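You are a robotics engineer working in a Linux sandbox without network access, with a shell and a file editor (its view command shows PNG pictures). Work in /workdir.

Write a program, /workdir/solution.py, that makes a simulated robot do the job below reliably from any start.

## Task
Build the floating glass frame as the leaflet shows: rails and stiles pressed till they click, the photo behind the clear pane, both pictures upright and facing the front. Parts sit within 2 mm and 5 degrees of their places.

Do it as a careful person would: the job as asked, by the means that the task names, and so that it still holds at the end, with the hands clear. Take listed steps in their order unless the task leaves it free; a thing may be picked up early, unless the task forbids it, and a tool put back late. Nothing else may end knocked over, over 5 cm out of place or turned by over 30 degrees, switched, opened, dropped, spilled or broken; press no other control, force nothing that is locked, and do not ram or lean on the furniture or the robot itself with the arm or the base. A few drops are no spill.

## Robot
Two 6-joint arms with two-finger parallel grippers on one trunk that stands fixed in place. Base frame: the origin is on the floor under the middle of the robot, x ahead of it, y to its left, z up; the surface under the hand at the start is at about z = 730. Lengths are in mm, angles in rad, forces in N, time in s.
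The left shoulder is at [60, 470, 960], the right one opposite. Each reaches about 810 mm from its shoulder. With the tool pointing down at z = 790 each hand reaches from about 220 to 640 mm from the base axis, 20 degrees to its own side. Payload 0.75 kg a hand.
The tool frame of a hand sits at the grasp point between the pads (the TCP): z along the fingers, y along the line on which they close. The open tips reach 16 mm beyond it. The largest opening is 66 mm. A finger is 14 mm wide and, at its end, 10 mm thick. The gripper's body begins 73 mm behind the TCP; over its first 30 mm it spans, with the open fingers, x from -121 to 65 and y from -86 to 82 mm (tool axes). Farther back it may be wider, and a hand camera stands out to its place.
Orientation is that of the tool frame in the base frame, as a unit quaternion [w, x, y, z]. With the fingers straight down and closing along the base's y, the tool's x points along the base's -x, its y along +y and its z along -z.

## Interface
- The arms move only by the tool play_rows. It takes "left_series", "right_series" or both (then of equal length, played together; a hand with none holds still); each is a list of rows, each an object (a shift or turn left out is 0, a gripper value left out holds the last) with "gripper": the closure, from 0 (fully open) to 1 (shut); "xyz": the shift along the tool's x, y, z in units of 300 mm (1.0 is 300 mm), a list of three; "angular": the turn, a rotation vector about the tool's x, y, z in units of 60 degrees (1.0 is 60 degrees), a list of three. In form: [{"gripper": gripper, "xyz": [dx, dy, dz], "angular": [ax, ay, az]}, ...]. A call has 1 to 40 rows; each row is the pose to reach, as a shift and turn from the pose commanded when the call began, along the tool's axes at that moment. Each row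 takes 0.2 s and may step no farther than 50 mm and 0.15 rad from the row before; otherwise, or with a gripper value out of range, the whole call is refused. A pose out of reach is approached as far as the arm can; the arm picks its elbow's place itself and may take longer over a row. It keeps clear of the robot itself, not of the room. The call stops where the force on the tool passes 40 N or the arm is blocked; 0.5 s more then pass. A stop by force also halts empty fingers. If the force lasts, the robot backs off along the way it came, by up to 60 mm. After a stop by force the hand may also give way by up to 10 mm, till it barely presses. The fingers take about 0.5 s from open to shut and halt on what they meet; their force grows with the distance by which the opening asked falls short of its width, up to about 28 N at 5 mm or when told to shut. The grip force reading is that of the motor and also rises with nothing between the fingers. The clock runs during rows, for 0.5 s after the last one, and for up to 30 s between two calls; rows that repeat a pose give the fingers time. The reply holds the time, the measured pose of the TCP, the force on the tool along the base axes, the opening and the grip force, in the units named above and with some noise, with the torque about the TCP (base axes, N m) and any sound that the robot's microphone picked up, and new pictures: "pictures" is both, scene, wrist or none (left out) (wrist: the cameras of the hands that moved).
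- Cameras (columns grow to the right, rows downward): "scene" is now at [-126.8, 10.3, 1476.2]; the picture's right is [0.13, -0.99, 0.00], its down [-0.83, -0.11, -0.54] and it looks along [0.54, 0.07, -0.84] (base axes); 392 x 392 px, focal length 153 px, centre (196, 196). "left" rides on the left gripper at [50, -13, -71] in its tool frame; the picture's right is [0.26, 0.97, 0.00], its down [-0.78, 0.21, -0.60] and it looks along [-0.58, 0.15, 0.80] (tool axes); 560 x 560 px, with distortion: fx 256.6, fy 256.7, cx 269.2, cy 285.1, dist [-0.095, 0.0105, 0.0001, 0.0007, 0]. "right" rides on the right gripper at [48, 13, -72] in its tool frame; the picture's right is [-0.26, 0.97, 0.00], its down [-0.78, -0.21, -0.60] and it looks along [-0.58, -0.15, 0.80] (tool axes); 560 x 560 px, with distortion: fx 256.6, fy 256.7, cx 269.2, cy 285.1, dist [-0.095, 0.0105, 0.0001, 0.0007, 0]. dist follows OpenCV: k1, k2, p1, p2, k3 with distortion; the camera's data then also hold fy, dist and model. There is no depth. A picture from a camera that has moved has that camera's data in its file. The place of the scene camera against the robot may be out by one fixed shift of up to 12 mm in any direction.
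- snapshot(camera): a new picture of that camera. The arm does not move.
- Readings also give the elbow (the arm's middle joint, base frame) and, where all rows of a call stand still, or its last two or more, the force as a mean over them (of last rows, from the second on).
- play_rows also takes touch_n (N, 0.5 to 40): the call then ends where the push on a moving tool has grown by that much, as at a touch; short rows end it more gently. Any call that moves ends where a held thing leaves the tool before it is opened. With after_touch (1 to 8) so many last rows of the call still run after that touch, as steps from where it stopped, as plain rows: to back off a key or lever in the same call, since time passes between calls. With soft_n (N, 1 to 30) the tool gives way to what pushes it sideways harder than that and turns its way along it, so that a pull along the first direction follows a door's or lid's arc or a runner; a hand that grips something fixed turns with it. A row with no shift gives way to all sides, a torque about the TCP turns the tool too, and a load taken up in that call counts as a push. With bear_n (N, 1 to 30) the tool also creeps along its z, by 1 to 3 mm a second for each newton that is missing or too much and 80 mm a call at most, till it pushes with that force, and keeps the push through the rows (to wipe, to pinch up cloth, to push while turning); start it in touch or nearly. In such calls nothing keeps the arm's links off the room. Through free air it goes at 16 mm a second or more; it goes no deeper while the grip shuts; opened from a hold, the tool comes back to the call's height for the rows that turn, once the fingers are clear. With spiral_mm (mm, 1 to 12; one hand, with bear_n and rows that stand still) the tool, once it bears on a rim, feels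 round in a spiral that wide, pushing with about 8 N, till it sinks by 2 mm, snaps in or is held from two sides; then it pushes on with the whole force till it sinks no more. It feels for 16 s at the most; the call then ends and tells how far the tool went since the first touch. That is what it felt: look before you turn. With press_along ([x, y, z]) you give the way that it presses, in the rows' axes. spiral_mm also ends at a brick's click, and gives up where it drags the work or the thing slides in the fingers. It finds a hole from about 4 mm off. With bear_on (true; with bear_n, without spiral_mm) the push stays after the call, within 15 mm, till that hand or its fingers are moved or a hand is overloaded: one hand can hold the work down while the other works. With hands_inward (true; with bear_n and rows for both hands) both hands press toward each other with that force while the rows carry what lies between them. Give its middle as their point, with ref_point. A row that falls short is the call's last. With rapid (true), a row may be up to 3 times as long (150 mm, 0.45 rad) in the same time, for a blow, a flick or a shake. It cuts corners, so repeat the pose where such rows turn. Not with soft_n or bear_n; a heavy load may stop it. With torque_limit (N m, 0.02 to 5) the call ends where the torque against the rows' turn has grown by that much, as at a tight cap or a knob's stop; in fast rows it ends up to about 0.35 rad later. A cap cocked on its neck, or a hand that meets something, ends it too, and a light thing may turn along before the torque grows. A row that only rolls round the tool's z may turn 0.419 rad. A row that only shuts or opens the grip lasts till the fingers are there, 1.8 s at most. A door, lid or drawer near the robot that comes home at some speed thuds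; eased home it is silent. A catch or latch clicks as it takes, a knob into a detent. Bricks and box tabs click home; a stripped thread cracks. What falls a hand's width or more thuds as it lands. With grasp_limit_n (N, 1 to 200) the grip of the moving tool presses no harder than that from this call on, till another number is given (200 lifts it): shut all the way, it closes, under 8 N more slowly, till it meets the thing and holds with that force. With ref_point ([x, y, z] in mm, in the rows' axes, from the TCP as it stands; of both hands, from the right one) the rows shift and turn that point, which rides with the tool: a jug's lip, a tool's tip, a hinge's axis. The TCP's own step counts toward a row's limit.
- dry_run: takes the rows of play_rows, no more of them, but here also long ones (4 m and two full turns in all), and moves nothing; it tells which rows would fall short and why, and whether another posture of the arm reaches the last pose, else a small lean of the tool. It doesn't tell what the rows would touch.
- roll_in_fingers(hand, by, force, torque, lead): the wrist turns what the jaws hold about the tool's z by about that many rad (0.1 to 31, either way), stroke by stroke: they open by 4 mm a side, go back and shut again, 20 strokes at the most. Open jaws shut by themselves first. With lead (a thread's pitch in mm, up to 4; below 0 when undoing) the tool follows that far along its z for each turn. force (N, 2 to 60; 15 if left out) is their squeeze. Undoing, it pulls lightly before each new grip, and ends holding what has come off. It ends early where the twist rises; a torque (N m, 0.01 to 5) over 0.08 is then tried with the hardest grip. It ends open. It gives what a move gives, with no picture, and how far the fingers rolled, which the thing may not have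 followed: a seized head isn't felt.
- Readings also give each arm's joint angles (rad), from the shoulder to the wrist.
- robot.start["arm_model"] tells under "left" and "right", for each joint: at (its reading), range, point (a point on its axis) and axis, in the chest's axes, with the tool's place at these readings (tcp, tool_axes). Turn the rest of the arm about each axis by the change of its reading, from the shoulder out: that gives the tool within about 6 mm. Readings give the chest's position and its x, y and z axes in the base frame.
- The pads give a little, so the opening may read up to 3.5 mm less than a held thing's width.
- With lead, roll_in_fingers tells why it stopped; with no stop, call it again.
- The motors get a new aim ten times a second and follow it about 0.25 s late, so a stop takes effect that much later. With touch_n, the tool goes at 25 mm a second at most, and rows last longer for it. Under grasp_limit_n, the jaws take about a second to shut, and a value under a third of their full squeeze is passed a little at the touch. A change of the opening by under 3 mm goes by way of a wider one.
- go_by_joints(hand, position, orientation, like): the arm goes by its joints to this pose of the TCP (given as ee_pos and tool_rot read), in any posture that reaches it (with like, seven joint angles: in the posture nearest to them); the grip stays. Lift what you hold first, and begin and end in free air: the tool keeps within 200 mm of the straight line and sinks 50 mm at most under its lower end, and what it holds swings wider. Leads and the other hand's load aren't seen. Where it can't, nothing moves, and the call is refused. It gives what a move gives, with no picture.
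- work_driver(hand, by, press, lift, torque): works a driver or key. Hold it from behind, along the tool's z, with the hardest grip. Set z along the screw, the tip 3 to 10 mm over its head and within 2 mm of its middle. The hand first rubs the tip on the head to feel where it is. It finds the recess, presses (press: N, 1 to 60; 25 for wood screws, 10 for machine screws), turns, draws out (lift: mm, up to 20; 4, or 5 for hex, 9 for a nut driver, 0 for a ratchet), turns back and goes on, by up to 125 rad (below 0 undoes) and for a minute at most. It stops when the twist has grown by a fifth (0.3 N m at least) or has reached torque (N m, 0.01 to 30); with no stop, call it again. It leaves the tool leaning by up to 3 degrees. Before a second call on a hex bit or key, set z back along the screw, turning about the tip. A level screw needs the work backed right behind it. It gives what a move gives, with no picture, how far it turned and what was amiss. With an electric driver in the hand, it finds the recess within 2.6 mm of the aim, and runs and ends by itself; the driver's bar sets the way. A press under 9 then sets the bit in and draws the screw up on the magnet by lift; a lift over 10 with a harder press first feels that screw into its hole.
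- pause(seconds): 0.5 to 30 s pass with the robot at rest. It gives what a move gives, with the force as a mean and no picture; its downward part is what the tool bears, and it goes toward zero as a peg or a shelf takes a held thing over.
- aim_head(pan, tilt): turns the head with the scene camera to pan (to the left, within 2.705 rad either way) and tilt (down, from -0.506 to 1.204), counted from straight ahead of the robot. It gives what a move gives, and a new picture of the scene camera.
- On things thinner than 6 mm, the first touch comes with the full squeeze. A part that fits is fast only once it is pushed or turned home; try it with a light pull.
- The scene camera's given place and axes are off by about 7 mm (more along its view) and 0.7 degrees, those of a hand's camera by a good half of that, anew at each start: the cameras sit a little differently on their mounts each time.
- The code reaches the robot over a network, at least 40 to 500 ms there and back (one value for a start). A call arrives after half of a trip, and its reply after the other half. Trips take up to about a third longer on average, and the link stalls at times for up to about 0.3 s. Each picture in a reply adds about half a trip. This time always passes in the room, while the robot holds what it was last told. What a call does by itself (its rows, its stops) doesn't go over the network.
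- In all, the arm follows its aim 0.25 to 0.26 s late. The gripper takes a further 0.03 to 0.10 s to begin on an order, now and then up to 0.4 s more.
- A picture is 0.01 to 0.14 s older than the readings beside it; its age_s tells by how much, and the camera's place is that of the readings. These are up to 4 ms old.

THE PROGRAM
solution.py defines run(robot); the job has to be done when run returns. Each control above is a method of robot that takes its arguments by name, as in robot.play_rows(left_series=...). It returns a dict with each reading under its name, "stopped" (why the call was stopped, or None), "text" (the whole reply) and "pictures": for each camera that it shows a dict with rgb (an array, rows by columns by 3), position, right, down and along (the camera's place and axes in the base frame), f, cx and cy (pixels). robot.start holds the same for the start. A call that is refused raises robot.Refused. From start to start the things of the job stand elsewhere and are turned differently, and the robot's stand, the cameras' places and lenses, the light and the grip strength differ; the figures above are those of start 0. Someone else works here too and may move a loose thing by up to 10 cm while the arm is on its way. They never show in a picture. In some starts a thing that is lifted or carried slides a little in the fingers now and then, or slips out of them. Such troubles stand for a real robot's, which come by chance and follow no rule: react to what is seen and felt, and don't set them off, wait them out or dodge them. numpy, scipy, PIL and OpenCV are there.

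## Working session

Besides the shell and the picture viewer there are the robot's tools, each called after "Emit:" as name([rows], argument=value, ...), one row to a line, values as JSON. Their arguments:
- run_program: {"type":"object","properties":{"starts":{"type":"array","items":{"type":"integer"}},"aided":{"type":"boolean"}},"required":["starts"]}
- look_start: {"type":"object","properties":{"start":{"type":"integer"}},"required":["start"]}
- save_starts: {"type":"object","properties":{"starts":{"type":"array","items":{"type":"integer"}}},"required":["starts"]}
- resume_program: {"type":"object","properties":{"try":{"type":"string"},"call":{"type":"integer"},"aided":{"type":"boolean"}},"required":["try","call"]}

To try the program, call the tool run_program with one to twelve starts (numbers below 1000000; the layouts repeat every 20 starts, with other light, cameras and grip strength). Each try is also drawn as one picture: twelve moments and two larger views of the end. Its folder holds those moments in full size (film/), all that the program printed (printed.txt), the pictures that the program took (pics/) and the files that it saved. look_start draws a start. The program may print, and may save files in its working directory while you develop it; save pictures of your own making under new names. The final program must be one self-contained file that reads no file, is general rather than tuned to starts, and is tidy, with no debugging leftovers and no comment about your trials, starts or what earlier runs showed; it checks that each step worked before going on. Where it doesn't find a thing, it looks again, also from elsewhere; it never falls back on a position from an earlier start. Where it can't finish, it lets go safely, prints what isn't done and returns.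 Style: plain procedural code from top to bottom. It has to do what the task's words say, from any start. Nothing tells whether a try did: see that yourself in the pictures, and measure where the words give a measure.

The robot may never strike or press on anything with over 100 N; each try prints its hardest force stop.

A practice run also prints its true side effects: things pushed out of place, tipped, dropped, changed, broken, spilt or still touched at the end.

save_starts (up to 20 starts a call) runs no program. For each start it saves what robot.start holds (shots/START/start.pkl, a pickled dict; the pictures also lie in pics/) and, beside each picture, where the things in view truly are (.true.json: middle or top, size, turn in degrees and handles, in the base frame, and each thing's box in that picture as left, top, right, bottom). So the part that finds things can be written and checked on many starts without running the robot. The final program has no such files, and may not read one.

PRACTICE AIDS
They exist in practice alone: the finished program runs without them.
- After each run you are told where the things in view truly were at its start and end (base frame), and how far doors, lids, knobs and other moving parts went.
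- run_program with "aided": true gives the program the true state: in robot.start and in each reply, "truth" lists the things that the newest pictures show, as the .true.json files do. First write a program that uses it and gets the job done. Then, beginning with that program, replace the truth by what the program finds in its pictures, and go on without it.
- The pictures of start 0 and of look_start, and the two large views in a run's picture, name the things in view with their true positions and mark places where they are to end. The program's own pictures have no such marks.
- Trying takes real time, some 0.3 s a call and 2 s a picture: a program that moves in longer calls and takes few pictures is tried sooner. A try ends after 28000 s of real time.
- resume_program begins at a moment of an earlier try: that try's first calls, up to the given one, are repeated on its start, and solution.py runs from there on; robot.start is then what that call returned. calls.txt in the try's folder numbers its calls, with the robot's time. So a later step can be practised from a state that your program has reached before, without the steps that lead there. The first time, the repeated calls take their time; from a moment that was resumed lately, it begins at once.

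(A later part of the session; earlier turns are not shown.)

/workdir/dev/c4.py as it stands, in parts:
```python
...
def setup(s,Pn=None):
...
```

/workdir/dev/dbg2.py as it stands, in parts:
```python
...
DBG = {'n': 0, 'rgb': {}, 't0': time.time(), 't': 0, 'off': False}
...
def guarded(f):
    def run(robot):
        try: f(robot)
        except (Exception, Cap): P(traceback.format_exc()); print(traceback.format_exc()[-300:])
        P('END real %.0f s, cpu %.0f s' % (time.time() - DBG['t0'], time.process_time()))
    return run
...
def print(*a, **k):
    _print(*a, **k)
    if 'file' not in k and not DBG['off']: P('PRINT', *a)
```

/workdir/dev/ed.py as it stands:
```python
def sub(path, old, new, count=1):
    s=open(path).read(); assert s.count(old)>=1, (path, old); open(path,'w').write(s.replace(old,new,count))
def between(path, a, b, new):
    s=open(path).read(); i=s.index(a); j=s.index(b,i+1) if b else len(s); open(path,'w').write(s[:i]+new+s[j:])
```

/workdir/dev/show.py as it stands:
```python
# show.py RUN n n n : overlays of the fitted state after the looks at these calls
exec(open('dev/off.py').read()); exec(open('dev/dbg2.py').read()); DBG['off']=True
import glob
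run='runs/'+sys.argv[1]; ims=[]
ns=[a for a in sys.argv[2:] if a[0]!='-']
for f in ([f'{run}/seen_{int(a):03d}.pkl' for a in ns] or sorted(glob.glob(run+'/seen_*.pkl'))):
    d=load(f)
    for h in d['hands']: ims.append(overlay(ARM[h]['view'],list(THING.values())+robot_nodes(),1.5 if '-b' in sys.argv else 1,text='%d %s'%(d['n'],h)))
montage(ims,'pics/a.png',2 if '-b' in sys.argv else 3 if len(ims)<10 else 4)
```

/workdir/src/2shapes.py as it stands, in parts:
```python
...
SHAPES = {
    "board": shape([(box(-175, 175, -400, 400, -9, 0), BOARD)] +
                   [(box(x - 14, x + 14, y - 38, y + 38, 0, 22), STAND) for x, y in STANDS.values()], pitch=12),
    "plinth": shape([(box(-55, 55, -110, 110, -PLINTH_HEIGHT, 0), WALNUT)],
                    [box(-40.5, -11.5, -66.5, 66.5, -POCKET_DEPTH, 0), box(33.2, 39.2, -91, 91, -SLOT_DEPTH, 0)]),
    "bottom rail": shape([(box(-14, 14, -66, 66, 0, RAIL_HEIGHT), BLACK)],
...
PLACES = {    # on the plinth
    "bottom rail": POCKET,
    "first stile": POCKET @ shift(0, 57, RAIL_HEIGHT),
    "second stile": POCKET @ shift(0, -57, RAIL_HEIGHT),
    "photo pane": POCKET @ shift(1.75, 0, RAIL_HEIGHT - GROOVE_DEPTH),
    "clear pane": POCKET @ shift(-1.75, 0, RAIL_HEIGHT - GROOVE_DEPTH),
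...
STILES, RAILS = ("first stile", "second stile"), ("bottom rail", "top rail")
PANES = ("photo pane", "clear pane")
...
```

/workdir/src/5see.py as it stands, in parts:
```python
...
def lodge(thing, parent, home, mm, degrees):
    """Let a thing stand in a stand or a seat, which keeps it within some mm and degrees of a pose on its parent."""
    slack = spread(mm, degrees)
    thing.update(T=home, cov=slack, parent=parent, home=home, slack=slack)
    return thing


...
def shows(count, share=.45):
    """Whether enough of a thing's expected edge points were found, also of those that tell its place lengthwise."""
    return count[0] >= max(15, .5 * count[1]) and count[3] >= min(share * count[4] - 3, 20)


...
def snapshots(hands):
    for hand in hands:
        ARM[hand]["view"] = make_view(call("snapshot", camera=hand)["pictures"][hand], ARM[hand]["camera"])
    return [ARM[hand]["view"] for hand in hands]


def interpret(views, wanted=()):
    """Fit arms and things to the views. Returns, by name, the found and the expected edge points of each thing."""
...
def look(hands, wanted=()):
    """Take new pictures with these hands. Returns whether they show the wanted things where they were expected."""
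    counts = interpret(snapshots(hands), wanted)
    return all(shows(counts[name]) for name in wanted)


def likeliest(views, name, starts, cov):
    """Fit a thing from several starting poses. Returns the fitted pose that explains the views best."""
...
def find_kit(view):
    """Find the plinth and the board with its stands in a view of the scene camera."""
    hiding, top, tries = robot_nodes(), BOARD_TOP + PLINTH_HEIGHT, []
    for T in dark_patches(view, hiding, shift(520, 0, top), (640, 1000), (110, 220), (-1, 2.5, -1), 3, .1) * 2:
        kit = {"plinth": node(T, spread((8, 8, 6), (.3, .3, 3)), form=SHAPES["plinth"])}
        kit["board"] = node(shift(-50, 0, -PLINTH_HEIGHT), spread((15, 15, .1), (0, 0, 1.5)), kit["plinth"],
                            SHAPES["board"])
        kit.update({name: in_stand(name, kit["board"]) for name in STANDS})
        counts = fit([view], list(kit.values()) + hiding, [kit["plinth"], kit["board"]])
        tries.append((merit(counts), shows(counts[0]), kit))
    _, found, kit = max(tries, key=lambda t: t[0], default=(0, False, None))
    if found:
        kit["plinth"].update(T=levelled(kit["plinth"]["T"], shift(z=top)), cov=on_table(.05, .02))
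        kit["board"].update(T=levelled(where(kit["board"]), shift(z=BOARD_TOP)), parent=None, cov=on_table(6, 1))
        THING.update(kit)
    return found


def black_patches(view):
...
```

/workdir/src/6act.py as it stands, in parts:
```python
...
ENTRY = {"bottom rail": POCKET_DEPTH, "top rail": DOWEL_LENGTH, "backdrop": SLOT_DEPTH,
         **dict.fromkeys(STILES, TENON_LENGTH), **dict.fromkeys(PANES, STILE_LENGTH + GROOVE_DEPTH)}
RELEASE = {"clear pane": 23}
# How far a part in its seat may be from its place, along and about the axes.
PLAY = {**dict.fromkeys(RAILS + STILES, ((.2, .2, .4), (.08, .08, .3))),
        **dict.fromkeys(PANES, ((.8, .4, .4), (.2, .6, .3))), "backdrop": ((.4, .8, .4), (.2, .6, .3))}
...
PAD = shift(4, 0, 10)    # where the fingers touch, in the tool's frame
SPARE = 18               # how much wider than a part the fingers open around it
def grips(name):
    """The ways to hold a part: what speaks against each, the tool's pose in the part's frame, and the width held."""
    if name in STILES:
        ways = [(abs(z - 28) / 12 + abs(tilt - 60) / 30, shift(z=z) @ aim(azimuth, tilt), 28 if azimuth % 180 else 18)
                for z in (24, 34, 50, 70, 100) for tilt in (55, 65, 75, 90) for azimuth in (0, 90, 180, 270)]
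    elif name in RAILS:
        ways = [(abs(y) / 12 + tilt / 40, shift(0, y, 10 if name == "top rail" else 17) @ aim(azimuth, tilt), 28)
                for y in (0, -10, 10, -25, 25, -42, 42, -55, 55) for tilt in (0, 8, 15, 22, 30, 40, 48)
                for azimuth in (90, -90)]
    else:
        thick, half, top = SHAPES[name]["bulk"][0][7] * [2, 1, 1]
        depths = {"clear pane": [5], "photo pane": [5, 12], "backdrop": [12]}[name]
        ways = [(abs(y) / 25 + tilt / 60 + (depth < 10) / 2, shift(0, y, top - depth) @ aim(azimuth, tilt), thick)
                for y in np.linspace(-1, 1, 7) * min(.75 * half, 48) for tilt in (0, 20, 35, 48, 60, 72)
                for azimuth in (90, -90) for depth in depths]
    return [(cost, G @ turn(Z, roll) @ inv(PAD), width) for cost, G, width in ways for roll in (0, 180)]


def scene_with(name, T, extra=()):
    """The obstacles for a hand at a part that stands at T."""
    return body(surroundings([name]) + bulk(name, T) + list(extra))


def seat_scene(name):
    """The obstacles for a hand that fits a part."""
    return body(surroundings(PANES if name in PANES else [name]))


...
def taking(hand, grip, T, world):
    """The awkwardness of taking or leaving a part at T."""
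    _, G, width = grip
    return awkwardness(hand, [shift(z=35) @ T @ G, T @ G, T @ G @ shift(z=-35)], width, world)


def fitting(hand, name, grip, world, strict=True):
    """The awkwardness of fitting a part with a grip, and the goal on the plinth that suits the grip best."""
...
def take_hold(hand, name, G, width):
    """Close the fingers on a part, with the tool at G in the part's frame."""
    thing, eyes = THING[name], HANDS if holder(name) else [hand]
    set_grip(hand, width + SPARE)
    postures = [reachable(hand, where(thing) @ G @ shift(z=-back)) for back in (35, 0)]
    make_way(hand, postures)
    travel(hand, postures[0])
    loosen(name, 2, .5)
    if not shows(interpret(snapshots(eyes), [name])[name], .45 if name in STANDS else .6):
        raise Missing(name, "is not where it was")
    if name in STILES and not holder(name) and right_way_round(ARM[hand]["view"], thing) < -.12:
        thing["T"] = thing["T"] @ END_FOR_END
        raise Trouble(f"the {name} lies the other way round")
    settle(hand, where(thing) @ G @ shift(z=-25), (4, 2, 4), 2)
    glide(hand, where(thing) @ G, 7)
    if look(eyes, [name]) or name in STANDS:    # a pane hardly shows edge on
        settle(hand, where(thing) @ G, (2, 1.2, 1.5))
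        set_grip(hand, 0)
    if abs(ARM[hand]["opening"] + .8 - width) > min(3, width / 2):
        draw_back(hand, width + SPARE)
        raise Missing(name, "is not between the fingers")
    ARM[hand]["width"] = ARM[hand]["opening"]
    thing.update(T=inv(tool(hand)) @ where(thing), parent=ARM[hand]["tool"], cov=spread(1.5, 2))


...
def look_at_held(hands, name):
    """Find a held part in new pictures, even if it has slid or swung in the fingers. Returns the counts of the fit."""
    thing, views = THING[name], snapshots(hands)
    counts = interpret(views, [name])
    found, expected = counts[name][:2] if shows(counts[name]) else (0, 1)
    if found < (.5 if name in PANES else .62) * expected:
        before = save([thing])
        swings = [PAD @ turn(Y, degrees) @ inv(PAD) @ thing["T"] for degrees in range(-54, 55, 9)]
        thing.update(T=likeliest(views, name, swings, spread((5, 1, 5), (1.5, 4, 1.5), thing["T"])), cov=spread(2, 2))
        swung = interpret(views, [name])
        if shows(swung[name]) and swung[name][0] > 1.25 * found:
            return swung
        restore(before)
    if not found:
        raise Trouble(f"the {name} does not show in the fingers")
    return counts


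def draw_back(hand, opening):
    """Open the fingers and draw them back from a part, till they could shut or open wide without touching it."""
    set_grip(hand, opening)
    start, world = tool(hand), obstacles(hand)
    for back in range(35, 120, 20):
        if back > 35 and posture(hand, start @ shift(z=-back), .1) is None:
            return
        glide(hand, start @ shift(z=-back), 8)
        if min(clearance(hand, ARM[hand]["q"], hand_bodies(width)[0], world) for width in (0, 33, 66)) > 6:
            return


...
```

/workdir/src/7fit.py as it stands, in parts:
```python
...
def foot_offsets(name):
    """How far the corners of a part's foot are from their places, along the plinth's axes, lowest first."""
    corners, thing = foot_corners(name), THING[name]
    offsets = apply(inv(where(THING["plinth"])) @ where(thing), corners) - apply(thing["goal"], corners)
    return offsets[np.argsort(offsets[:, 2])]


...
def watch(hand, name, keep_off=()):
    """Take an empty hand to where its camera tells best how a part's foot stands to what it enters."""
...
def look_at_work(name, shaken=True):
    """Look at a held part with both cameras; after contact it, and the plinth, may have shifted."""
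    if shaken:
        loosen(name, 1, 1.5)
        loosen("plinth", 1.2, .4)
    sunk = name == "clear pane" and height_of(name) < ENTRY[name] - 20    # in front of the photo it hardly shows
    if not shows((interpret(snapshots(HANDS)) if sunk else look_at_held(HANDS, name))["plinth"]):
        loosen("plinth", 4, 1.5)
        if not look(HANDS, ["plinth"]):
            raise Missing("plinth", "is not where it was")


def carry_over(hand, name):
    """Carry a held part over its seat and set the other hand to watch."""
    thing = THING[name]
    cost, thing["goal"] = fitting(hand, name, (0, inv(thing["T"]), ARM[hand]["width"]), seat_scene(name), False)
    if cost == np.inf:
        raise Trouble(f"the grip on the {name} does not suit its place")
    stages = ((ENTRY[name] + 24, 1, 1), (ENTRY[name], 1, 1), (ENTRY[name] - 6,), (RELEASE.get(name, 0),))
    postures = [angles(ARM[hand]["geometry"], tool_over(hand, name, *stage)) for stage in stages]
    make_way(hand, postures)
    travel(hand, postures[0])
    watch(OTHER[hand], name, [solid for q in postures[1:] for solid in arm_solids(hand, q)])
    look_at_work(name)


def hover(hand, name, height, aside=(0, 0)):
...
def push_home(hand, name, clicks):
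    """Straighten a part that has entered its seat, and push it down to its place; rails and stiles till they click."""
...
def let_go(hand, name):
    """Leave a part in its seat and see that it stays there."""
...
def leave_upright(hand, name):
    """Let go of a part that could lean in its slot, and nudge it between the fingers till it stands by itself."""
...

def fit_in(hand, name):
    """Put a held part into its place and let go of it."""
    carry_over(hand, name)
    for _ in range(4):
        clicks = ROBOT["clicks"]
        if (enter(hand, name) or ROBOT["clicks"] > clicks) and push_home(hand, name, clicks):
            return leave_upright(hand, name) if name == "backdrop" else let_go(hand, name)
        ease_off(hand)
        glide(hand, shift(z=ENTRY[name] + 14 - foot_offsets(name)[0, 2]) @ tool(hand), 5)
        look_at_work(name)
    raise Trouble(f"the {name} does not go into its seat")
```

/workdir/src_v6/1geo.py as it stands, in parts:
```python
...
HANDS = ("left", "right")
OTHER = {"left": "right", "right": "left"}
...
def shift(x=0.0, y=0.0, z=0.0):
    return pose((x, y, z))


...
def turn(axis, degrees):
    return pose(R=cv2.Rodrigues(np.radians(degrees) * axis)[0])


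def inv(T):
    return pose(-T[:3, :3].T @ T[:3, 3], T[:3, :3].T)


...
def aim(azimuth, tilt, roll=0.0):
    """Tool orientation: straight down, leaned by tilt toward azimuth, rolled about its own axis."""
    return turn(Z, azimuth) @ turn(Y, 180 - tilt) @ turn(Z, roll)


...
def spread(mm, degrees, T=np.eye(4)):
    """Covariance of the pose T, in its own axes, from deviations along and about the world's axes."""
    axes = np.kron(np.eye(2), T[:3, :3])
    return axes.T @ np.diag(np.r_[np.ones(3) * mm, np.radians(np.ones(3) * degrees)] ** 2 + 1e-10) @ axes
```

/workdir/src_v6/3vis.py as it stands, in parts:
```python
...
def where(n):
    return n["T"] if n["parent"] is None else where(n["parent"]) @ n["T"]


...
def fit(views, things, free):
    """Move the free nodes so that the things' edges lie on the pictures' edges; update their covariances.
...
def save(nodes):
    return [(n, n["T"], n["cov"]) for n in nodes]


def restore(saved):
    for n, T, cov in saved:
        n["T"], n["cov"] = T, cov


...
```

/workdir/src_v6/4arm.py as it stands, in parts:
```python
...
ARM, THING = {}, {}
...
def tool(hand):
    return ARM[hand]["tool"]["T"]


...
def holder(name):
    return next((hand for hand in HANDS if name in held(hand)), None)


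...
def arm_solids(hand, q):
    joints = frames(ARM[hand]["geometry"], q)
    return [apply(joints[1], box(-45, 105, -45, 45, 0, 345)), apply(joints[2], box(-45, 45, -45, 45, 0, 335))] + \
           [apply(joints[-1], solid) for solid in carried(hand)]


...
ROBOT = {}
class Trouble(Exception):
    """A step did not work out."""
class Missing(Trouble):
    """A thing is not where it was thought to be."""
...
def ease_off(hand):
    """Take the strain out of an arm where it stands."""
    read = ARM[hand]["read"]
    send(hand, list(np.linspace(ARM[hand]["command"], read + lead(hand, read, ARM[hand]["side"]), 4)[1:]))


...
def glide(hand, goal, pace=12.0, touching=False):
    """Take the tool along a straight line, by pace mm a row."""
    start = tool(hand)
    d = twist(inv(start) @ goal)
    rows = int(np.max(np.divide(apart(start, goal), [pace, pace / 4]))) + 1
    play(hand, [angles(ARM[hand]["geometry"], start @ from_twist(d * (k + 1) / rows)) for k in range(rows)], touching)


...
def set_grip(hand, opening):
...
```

```bash
cd /workdir && python - <<'E'
exec(open('dev/ed.py').read())
sub('src/6act.py','if name in STILES and not holder(name) and right_way_round','if name in STILES and thing["parent"] is None and right_way_round')
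sub('src/6act.py','parent=ARM[hand]["tool"], cov=spread(1.5, 2))','parent=ARM[hand]["tool"], cov=spread(1.5, 2), grip=(G, width))')
sub('src/6act.py','''    if not found:
        raise Trouble(f"the {name} does not show in the fingers")
    return counts
''','''    if found:
        return counts
    if len(hands) > 1:
        raise Trouble(f"the {name} does not show in the fingers")
    watch(OTHER[holder(name)], name)
    return look_at_held(HANDS, name)
''')
sub('src/7fit.py','''def carry_over(hand, name):''','''def check_grip(name):
    if name in RAILS and (inv(THING[name]["T"]) @ PAD)[2, 3] > SHAPES[name]["bulk"][0][7, 2] + 3:
        raise Trouble(f"the {name} has slid down to the finger tips")


def carry_over(hand, name):''')
sub('src/7fit.py','''    thing = THING[name]
    cost, thing["goal"]''','''    thing = THING[name]
    check_grip(name)
    cost, thing["goal"]''')
sub('src/7fit.py','''arm_solids(hand, q)])
    look_at_work(name)
''','''arm_solids(hand, q)])
    look_at_work(name)
    check_grip(name)
''')
between('src/7fit.py','def fit_in',None,'''def has_dropped_in(hand, name):
    """Look whether a part that has left the fingers over its seat stands in it."""
    thing = THING[name]
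    draw_back(hand, ARM[hand]["width"] + SPARE)
    lodge(thing, THING["plinth"], thing["goal"], *PLAY[name])
    T = likeliest(snapshots(HANDS), name, [shift(z=z) @ thing["goal"] for z in (0, 3, 6)], spread((.5, .5, 1.5), 1))
    lodge(thing, THING["plinth"], T, *PLAY[name])
    return look(HANDS, [name])


def fit_in(hand, name):
    """Put a held part into its place and let go of it."""
    carry_over(hand, name)
    for _ in range(4):
        clicks = ROBOT["clicks"]
        try:
            home = (enter(hand, name) or ROBOT["clicks"] > clicks) and push_home(hand, name, clicks)
        except Missing:
            if holder(name) or not has_dropped_in(hand, name):
                raise
            if name in PANES:
                return None
            take_hold(hand, name, *THING[name]["grip"])
            home = push_home(hand, name, clicks)
        if home:
            return leave_upright(hand, name) if name == "backdrop" else let_go(hand, name)
        ease_off(hand)
        glide(hand, shift(z=ENTRY[name] + 14 - foot_offsets(name)[0, 2]) @ tool(hand), 5)
        look_at_work(name)
    raise Trouble(f"the {name} does not go into its seat")
''')
E
cat > dev/t19.py <<'E'
# practice: every part is let go once just after it has entered its seat; one-camera looks at held rails are refused once
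_enter2 = enter
def enter(hand, name):
    r = _enter2(hand, name)
    if r and name not in DBG and name not in PANES:
        DBG[name] = 1; ease_off(hand); set_grip(hand, ARM[hand]['width'] + 6)
        THING[name].update(T=where(THING[name]), parent=None); print('dropped', name)
        raise Missing(name, 'has slipped out of the fingers')
    return r
_lah = look_at_held
def look_at_held(hands, name):
    if len(hands) == 1 and name in RAILS + ('photo pane',) and ('w', name) not in DBG:
        DBG['w', name] = 1; watch(OTHER[holder(name)], name); return _lah(HANDS, name)
    return _lah(hands, name)
DBG['allow'] = 900
run = guarded(run)
E
awk 'length>120{print FILENAME": "FNR}' src/*.py; python build.py dbg2 t19; python -c "import solution"
```

```text
1835 lines
```

Emit:
run_program(starts=[125,126,134,133])

```text
start 125: the program ran to its end; ended at 1001 s after 437 calls; force stops 0; side effects: none; picture: runs/034_start125/film.png
truly, at the start (base frame, mm): sunset photo pane middle [443.0, 290.0, 816.0], turned -90.0 degrees; clear cover pane middle [518.0, 350.0, 816.0], turned -90.0 degrees; backdrop picture middle [538.0, -205.0, 850.0], turned -90.0 degrees; mortised bottom rail middle [359.0, 300.0, 751.0], turned -127.0 degrees; grooved stile middle [368.0, -132.0, 753.0], turned -88.0 degrees; grooved stile middle [360.0, -186.0, 753.0], turned -93.0 degrees; nailed top rail middle [365.0, -270.0, 747.0], turned -2.0 degrees; floating frame parts board middle [425.0, 50.0, 745.0], turned -90.0 degrees; weighted plinth middle [475.0, 50.0, 749.0], turned -90.0 degrees
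truly, at the end (base frame, mm): sunset photo pane middle [446.0, 51.0, 844.0], turned -90.0 degrees; clear cover pane middle [443.0, 51.0, 844.0], turned 90.0 degrees; backdrop picture middle [507.0, 51.0, 852.0], turned -90.0 degrees; mortised bottom rail middle [445.0, 51.0, 764.0], turned 90.0 degrees; grooved stile middle [444.0, 108.0, 844.0], turned 90.0 degrees; grooved stile middle [445.0, -6.0, 844.0], turned 91.0 degrees; nailed top rail middle [445.0, 51.0, 922.0], turned 90.0 degrees; round foot middle [520.0, -445.0, 739.0], turned -90.0 degrees; finial collar middle [520.0, -525.0, 735.0], turned -90.0 degrees; ball bead middle [520.0, -615.0, 744.0], turned -90.0 degrees
dropped bottom rail
The bottom rail is in its place.
dropped first stile
The first stile is in its place.
the second stile is not where it was; trying again
dropped second stile
The second stile is in its place.
The photo pane is in its place.
The clear pane is in its place.
dropped top rail
The top rail is in its place.
dropped backdrop
The backdrop is in its place.

start 126: the program ran to its end; ended at 1295 s after 570 calls; force stops 0; side effects: none; picture: runs/034_start126/film.png
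truly, at the start (base frame, mm): sunset photo pane middle [493.0, 340.0, 816.0], turned -90.0 degrees; clear cover pane middle [568.0, 400.0, 816.0], turned -90.0 degrees; backdrop picture middle [588.0, -155.0, 850.0], turned -90.0 degrees; mortised bottom rail middle [407.0, 342.0, 751.0], turned 154.0 degrees; grooved stile middle [418.0, -82.0, 753.0], turned -88.0 degrees; grooved stile middle [410.0, -136.0, 753.0], turned -93.0 degrees; nailed top rail middle [415.0, -220.0, 747.0], turned -2.0 degrees; floating frame parts board middle [475.0, 100.0, 745.0], turned -90.0 degrees; weighted plinth middle [525.0, 100.0, 749.0], turned -90.0 degrees
truly, at the end (base frame, mm): sunset photo pane middle [494.0, 106.0, 844.0], turned -90.0 degrees; clear cover pane middle [491.0, 105.0, 844.0], turned 90.0 degrees; backdrop picture middle [555.0, 105.0, 852.0], turned -90.0 degrees; mortised bottom rail middle [493.0, 105.0, 764.0], turned 90.0 degrees; grooved stile middle [492.0, 48.0, 844.0], turned 90.0 degrees; grooved stile middle [493.0, 162.0, 844.0], turned 90.0 degrees; nailed top rail middle [493.0, 105.0, 922.0], turned -90.0 degrees; round foot middle [570.0, -395.0, 739.0], turned -90.0 degrees; finial collar middle [570.0, -475.0, 735.0], turned -90.0 degrees
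dropped bottom rail
The bottom rail is in its place.
dropped first stile
The first stile is in its place.
dropped second stile
The second stile is in its place.
The photo pane is in its place.
The clear pane is in its place.
dropped top rail
The top rail is in its place.
dropped backdrop
The backdrop is in its place.

start 134: the program ran to its end; ended at 931 s after 321 calls; force stops 0; side effects: none; picture: runs/034_start134/film.png
truly, at the start (base frame, mm): sunset photo pane middle [443.0, 190.0, 816.0], turned -90.0 degrees; clear cover pane middle [518.0, 250.0, 816.0], turned -90.0 degrees; backdrop picture middle [538.0, -305.0, 850.0], turned -90.0 degrees; mortised bottom rail middle [375.0, 187.0, 751.0], turned -107.0 degrees; grooved stile middle [368.0, -232.0, 753.0], turned -88.0 degrees; grooved stile middle [360.0, -286.0, 753.0], turned -93.0 degrees; nailed top rail middle [423.0, -371.0, 747.0], turned -157.0 degrees; floating frame parts board middle [425.0, -50.0, 745.0], turned -90.0 degrees; round foot middle [520.0, -545.0, 739.0], turned -90.0 degrees; weighted plinth middle [475.0, -50.0, 749.0], turned -90.0 degrees; finial collar middle [520.0, -625.0, 735.0], turned -90.0 degrees; tapered stem middle [610.0, -545.0, 741.0], turned -90.0 degrees; candle cup middle [610.0, -625.0, 747.0], turned -90.0 degrees
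truly, at the end (base frame, mm): sunset photo pane middle [370.0, 188.0, 752.0], turned -89.0 degrees; clear cover pane middle [518.0, 250.0, 816.0], turned -90.0 degrees; backdrop picture middle [536.0, -305.0, 850.0], turned -90.0 degrees; mortised bottom rail middle [443.0, -51.0, 764.0], turned -90.0 degrees; grooved stile middle [443.0, -108.0, 844.0], turned 91.0 degrees; grooved stile middle [443.0, 6.0, 844.0], turned 90.0 degrees; nailed top rail middle [423.0, -371.0, 747.0], turned -157.0 degrees; round foot middle [520.0, -545.0, 739.0], turned -90.0 degrees; finial collar middle [520.0, -625.0, 735.0], turned -90.0 degrees
the right hand finds no place to look from; trying again
the bottom rail is not where it was; trying again
dropped bottom rail
The bottom rail is in its place.
dropped first stile
The first stile is in its place.
dropped second stile
The second stile is in its place.
the photo pane has slipped out of the fingers; trying again
the photo pane is not to be found; trying again
the photo pane is not to be found; trying again
the photo pane is not to be found; trying again
the photo pane is not to be found; trying again
the photo pane is not to be found; trying again
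the photo pane is not to be found; trying again
the photo pane is not to be found; trying again
Giving up: the photo pane could not be fitted. Not fitted: photo pane, clear pane, top rail, backdrop.

start 133: the program ran to its end; ended at 1103 s after 485 calls; force stops 0; side effects: none; picture: runs/034_start133/film.png
truly, at the start (base frame, mm): sunset photo pane middle [543.0, 290.0, 816.0], turned -90.0 degrees; clear cover pane middle [618.0, 350.0, 816.0], turned -90.0 degrees; backdrop picture middle [638.0, -205.0, 850.0], turned -90.0 degrees; mortised bottom rail middle [435.0, 290.0, 751.0], turned -86.0 degrees; grooved stile middle [468.0, -132.0, 753.0], turned -88.0 degrees; grooved stile middle [460.0, -186.0, 753.0], turned -93.0 degrees; nailed top rail middle [465.0, -270.0, 747.0], turned -2.0 degrees; floating frame parts board middle [525.0, 50.0, 745.0], turned -90.0 degrees; weighted plinth middle [575.0, 50.0, 749.0], turned -90.0 degrees
truly, at the end (base frame, mm): sunset photo pane middle [545.0, 52.0, 844.0], turned -90.0 degrees; clear cover pane middle [542.0, 53.0, 844.0], turned -90.0 degrees; backdrop picture middle [605.0, 53.0, 852.0], turned -90.0 degrees; mortised bottom rail middle [543.0, 52.0, 764.0], turned -90.0 degrees; grooved stile middle [543.0, -5.0, 844.0], turned 90.0 degrees; grooved stile middle [543.0, 109.0, 844.0], turned 89.0 degrees; nailed top rail middle [543.0, 52.0, 922.0], turned -90.0 degrees
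dropped bottom rail
The bottom rail is in its place.
dropped first stile
The first stile is in its place.
dropped second stile
The second stile is in its place.
The photo pane is in its place.
The clear pane is in its place.
dropped top rail
The top rail is in its place.
dropped backdrop
The backdrop is in its place.
```

```bash
cd /workdir && m=$(grep "PRINT the photo pane has" runs/034_start134/log.txt | head -1 | sed -E 's/^\[([0-9]+).*/\1/'); W=200 ./lg 034_start134 $((m-8)) $m 'miss \[|innov|BEGIN|CHECK'; grep "PLAN photo" runs/034_start134/log.txt | sed 's/  */ /g' | cut -c1-150;  python dev/show.py 034_start134 $(ls runs/034_start134 | grep seen_ | sed 's/seen_//; s/.pkl//' | awk -v m=$m '$1>m' | head -3); grep -B6 "finds no place" runs/034_start134/log.txt | grep -v "miss \[" | sed 's/  */ /g' | cut -c1-150 | tail -3
```

```text
[254 642s] l 1 at [434.57 196.14 887.28] F [-0.7, -1.2, 0.3] op 2.5 
[255 644s] l 8 at [433.66 196.7 919.78] F [-1.7, 0.4, -3.5] op 2.5 
[256 645s] r 1 at [388.51 -114.82 843.75] F [1.5, 1.2, -0.4] op 65.9 
[257 655s] r 15 at [326.38 57.17 927.78] F [-2.0, -6.2, -0.5] op 65.9 
[259 655s] LOOK ['left', 'right'] ['photo pane'] 1.5s plinth 291/341 board 67/67 photo 915/971(346/350) clear 34/42 backdr 8/8 first 263/269 bottom 41/41
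[259 655s] photo pane moved [-0.23 -2.26 1.7 -0.67 0. -0.07] at [-21.13 241.33 21.14 -0.66 -2.69 0.] sd [0.25 0.41 0.42 0.17 0.1 0.14]
[260 663s] r 20 at [319.48 -438.14 1089.16] F [2.8, 0.7, 2.0] op 65.9 
[261 665s] l 17 at [472.13 146.07 1020.36] F [3.7, -1.1, 0.4] op 0.0 stopped in row 7 (left hand): the held thing left the tool; the commanded pose is now the measured one ['stopped in row 7 (left han
[262 666s] l 1 at [471.94 147.42 1017.31] F [1.5, -0.6, 0.0] op 6.0 
[262 666s] PRINT the photo pane has slipped out of the fingers; trying again
[246 619s] PLAN photo pane left cost 1.3 pad [ 0. 0. 141.] dir [ 0. -0.74 -0.67] camx [ 0. -0.67 0.74] stop None 4.4s
[21 103s] l 1 at [354.29 134.01 763.56] F [-0.7, 0.2, -0.4] op 27.0 
[22 105s] l 8 at [353.27 133.61 795.64] F [3.1, -6.4, -2.0] op 27.0 
[22 105s] PRINT the right hand finds no place to look from; trying again
```

View /workdir/pics/a.png

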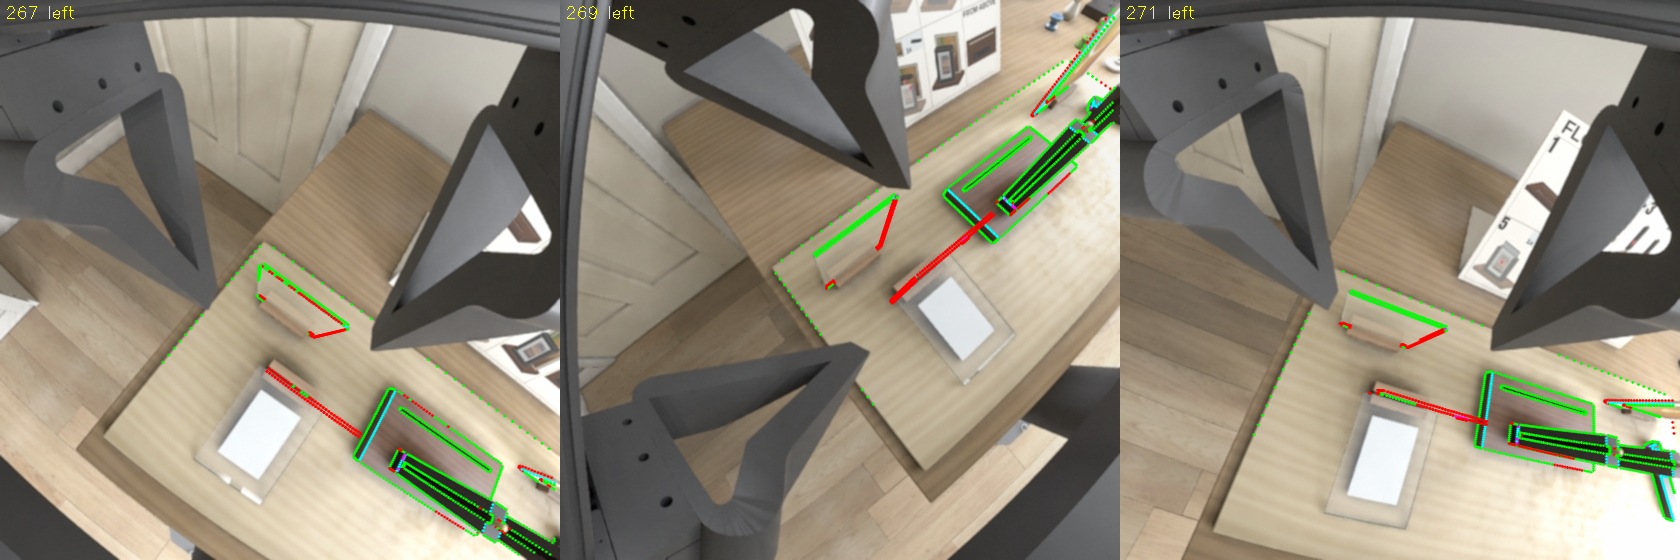

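```bash
cd /workdir && python - <<'E'
exec(open('dev/ed.py').read())
between('src/6act.py','def look_at_held','def draw_back','''def look_at_held(hands, name):
    """Find a held part in new pictures, even if it has slid or swung in the fingers. Returns the counts of the fit."""
    thing, views = THING[name], snapshots(hands)
    counts = interpret(views, [name])
    found, expected = counts[name][:2] if shows(counts[name]) else (0, 1)
    if found < (.5 if name in PANES else .62) * expected:
        before = save([thing])
        swings = [PAD @ turn(Y, degrees) @ inv(PAD) @ thing["T"] for degrees in range(-54, 55, 9)]
        thing.update(T=likeliest(views, name, swings, spread((5, 1, 5), (1.5, 4, 1.5), thing["T"])), cov=spread(2, 2))
        swung = interpret(views, [name])
        if shows(swung[name]) and swung[name][0] > 1.25 * max(found, .5 * swung[name][1]):
            return swung
        restore(before)
    return counts


''')
sub('src/7fit.py','''    if not shows((interpret(snapshots(HANDS)) if sunk else look_at_held(HANDS, name))["plinth"]):
''','''    counts = interpret(snapshots(HANDS)) if sunk else look_at_held(HANDS, name)
    if not (sunk or shows(counts[name])):
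        raise Trouble(f"the {name} does not show in the fingers")
    if not shows(counts["plinth"]):
''')
E
cat > dev/r10.py <<'E'
exec(open('dev/c4.py').read())
for s in (0,1,4,6,8,10,11,14):
    setup(s,None); out=[]
    for n in ('bottom rail',)+STILES: lodge(THING[n],THING['plinth'],PLACES[n],*PLAY[n])
    for name,depths in (('photo pane',(5,12,19)),('clear pane',(5,14,20))):
        there=seat_scene(name); T=where(THING[name]); here=scene_with(name,T)
        for depth in depths:
            RELEASE['clear pane']=depth+18
            o=[(abs(y)/25+tilt/60+taking(h,g,T,here)+fitting(h,name,g,there)[0],h[0],y,tilt) for h in HANDS for y in np.linspace(-39,39,7) for tilt in (0,20,35,48,60,72) for az in (90,-90) for roll in (0,180) for g in [(0,shift(0,y,146-depth)@aim(az,tilt)@turn(Z,roll)@inv(PAD),3)]]
            out.append('%d: %.1f %s y%d t%d'%(depth,*min(o)))
        out.append('|'); lodge(THING[name],THING['plinth'],PLACES[name],*PLAY[name])
    print(s,*out,flush=True)
E
python dev/r10.py
```

```text
0 5: 0.6 l y0 t35 12: 0.6 l y0 t35 19: 0.7 l y0 t35 | 5: 0.6 l y0 t35 14: 0.6 l y0 t35 20: 0.5 l y0 t20 |
1 5: 1.2 l y0 t48 12: 2.0 l y13 t48 19: 3.6 l y0 t48 | 5: 0.9 l y0 t48 14: 0.8 l y0 t48 20: 0.8 l y0 t48 |
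4 5: 2.6 l y13 t60 12: 3.5 l y13 t48 19: 5.3 l y0 t48 | 5: 1.0 l y0 t60 14: 1.0 l y0 t60 20: 1.0 l y0 t60 |
6 5: 0.6 l y0 t35 12: 0.6 l y0 t35 19: 0.7 l y0 t35 | 5: 0.6 l y0 t35 14: 0.6 l y0 t35 20: 0.6 l y0 t35 |
8 5: 0.2 l y0 t0 12: 0.0 l y0 t0 19: 0.0 l y0 t0 | 5: 0.2 l y0 t0 14: 0.0 l y0 t0 20: 0.0 l y0 t0 |
10 5: 0.7 l y0 t35 12: 0.6 l y0 t35 19: 0.7 l y0 t35 | 5: 0.6 l y0 t35 14: 0.6 l y0 t35 20: 0.6 l y0 t35 |
11 5: 0.3 l y0 t20 12: 0.3 l y0 t20 19: 0.3 l y0 t20 | 5: 0.3 l y0 t20 14: 0.3 l y0 t20 20: 0.3 l y0 t20 |
14 5: 0.9 l y0 t48 12: 1.9 l y0 t48 19: 3.3 l y0 t48 | 5: 0.8 l y0 t48 14: 0.8 l y0 t48 20: 0.8 l y0 t48 |
```

```bash
cd /workdir && python - <<'E'
exec(open('dev/ed.py').read())
between('src/6act.py','        depths = {','    return [(cost, G @ turn(Z, roll)','''        ways = [(abs(y) / 25 + tilt / 60, shift(0, y, top - 12) @ aim(azimuth, tilt), thick)
                for y in np.linspace(-1, 1, 7) * min(.75 * half, 48) for tilt in (0, 20, 35, 48, 60, 72)
                for azimuth in (90, -90)]
''')
sub('src/6act.py','RELEASE = {"clear pane": 23}','RELEASE = {"clear pane": 30}')
E
python dev/fake.py -q 4 1 2>&1 | tail -7 | cut -c1-330; python build.py dbg2 t9; python -c "import solution"
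```

```text
layout 4 [575.  50.]
  bottom l 4.5 [42 17] ->  bottom l 0.8 [ 0 17]  first  r 1.3 [ 0 24] ->  first  l 0.5 [ 0 24]  second r 0.5 [ 0 24]  photo  l 1.3 [ 13 134]  clear  l 1.0 [  0 134]  top ra r 0.0 [ 0 10] ->  top ra l 1.2 [ 0 10]  backdr r 2.5 [-32 203] ->  backdr l 2.5 [ 32 203]The backdrop leans in its slot.
 t 734

layout 1 [525.   0.]
  bottom l 4.5 [-42  17] ->  bottom l 0.8 [ 0 17]  first  r 0.8 [ 0 24] ->  first  l 0.5 [ 0 24]  second r 1.0 [ 0 34]  photo  l 1.3 [ 13 134]  clear  l 0.8 [  0 134]  top ra r 0.0 [ 0 10] ->  top ra r 1.2 [ 0 10]  backdr r 2.3 [-32 203]The backdrop leans in its slot.
 t 701
1832 lines
```

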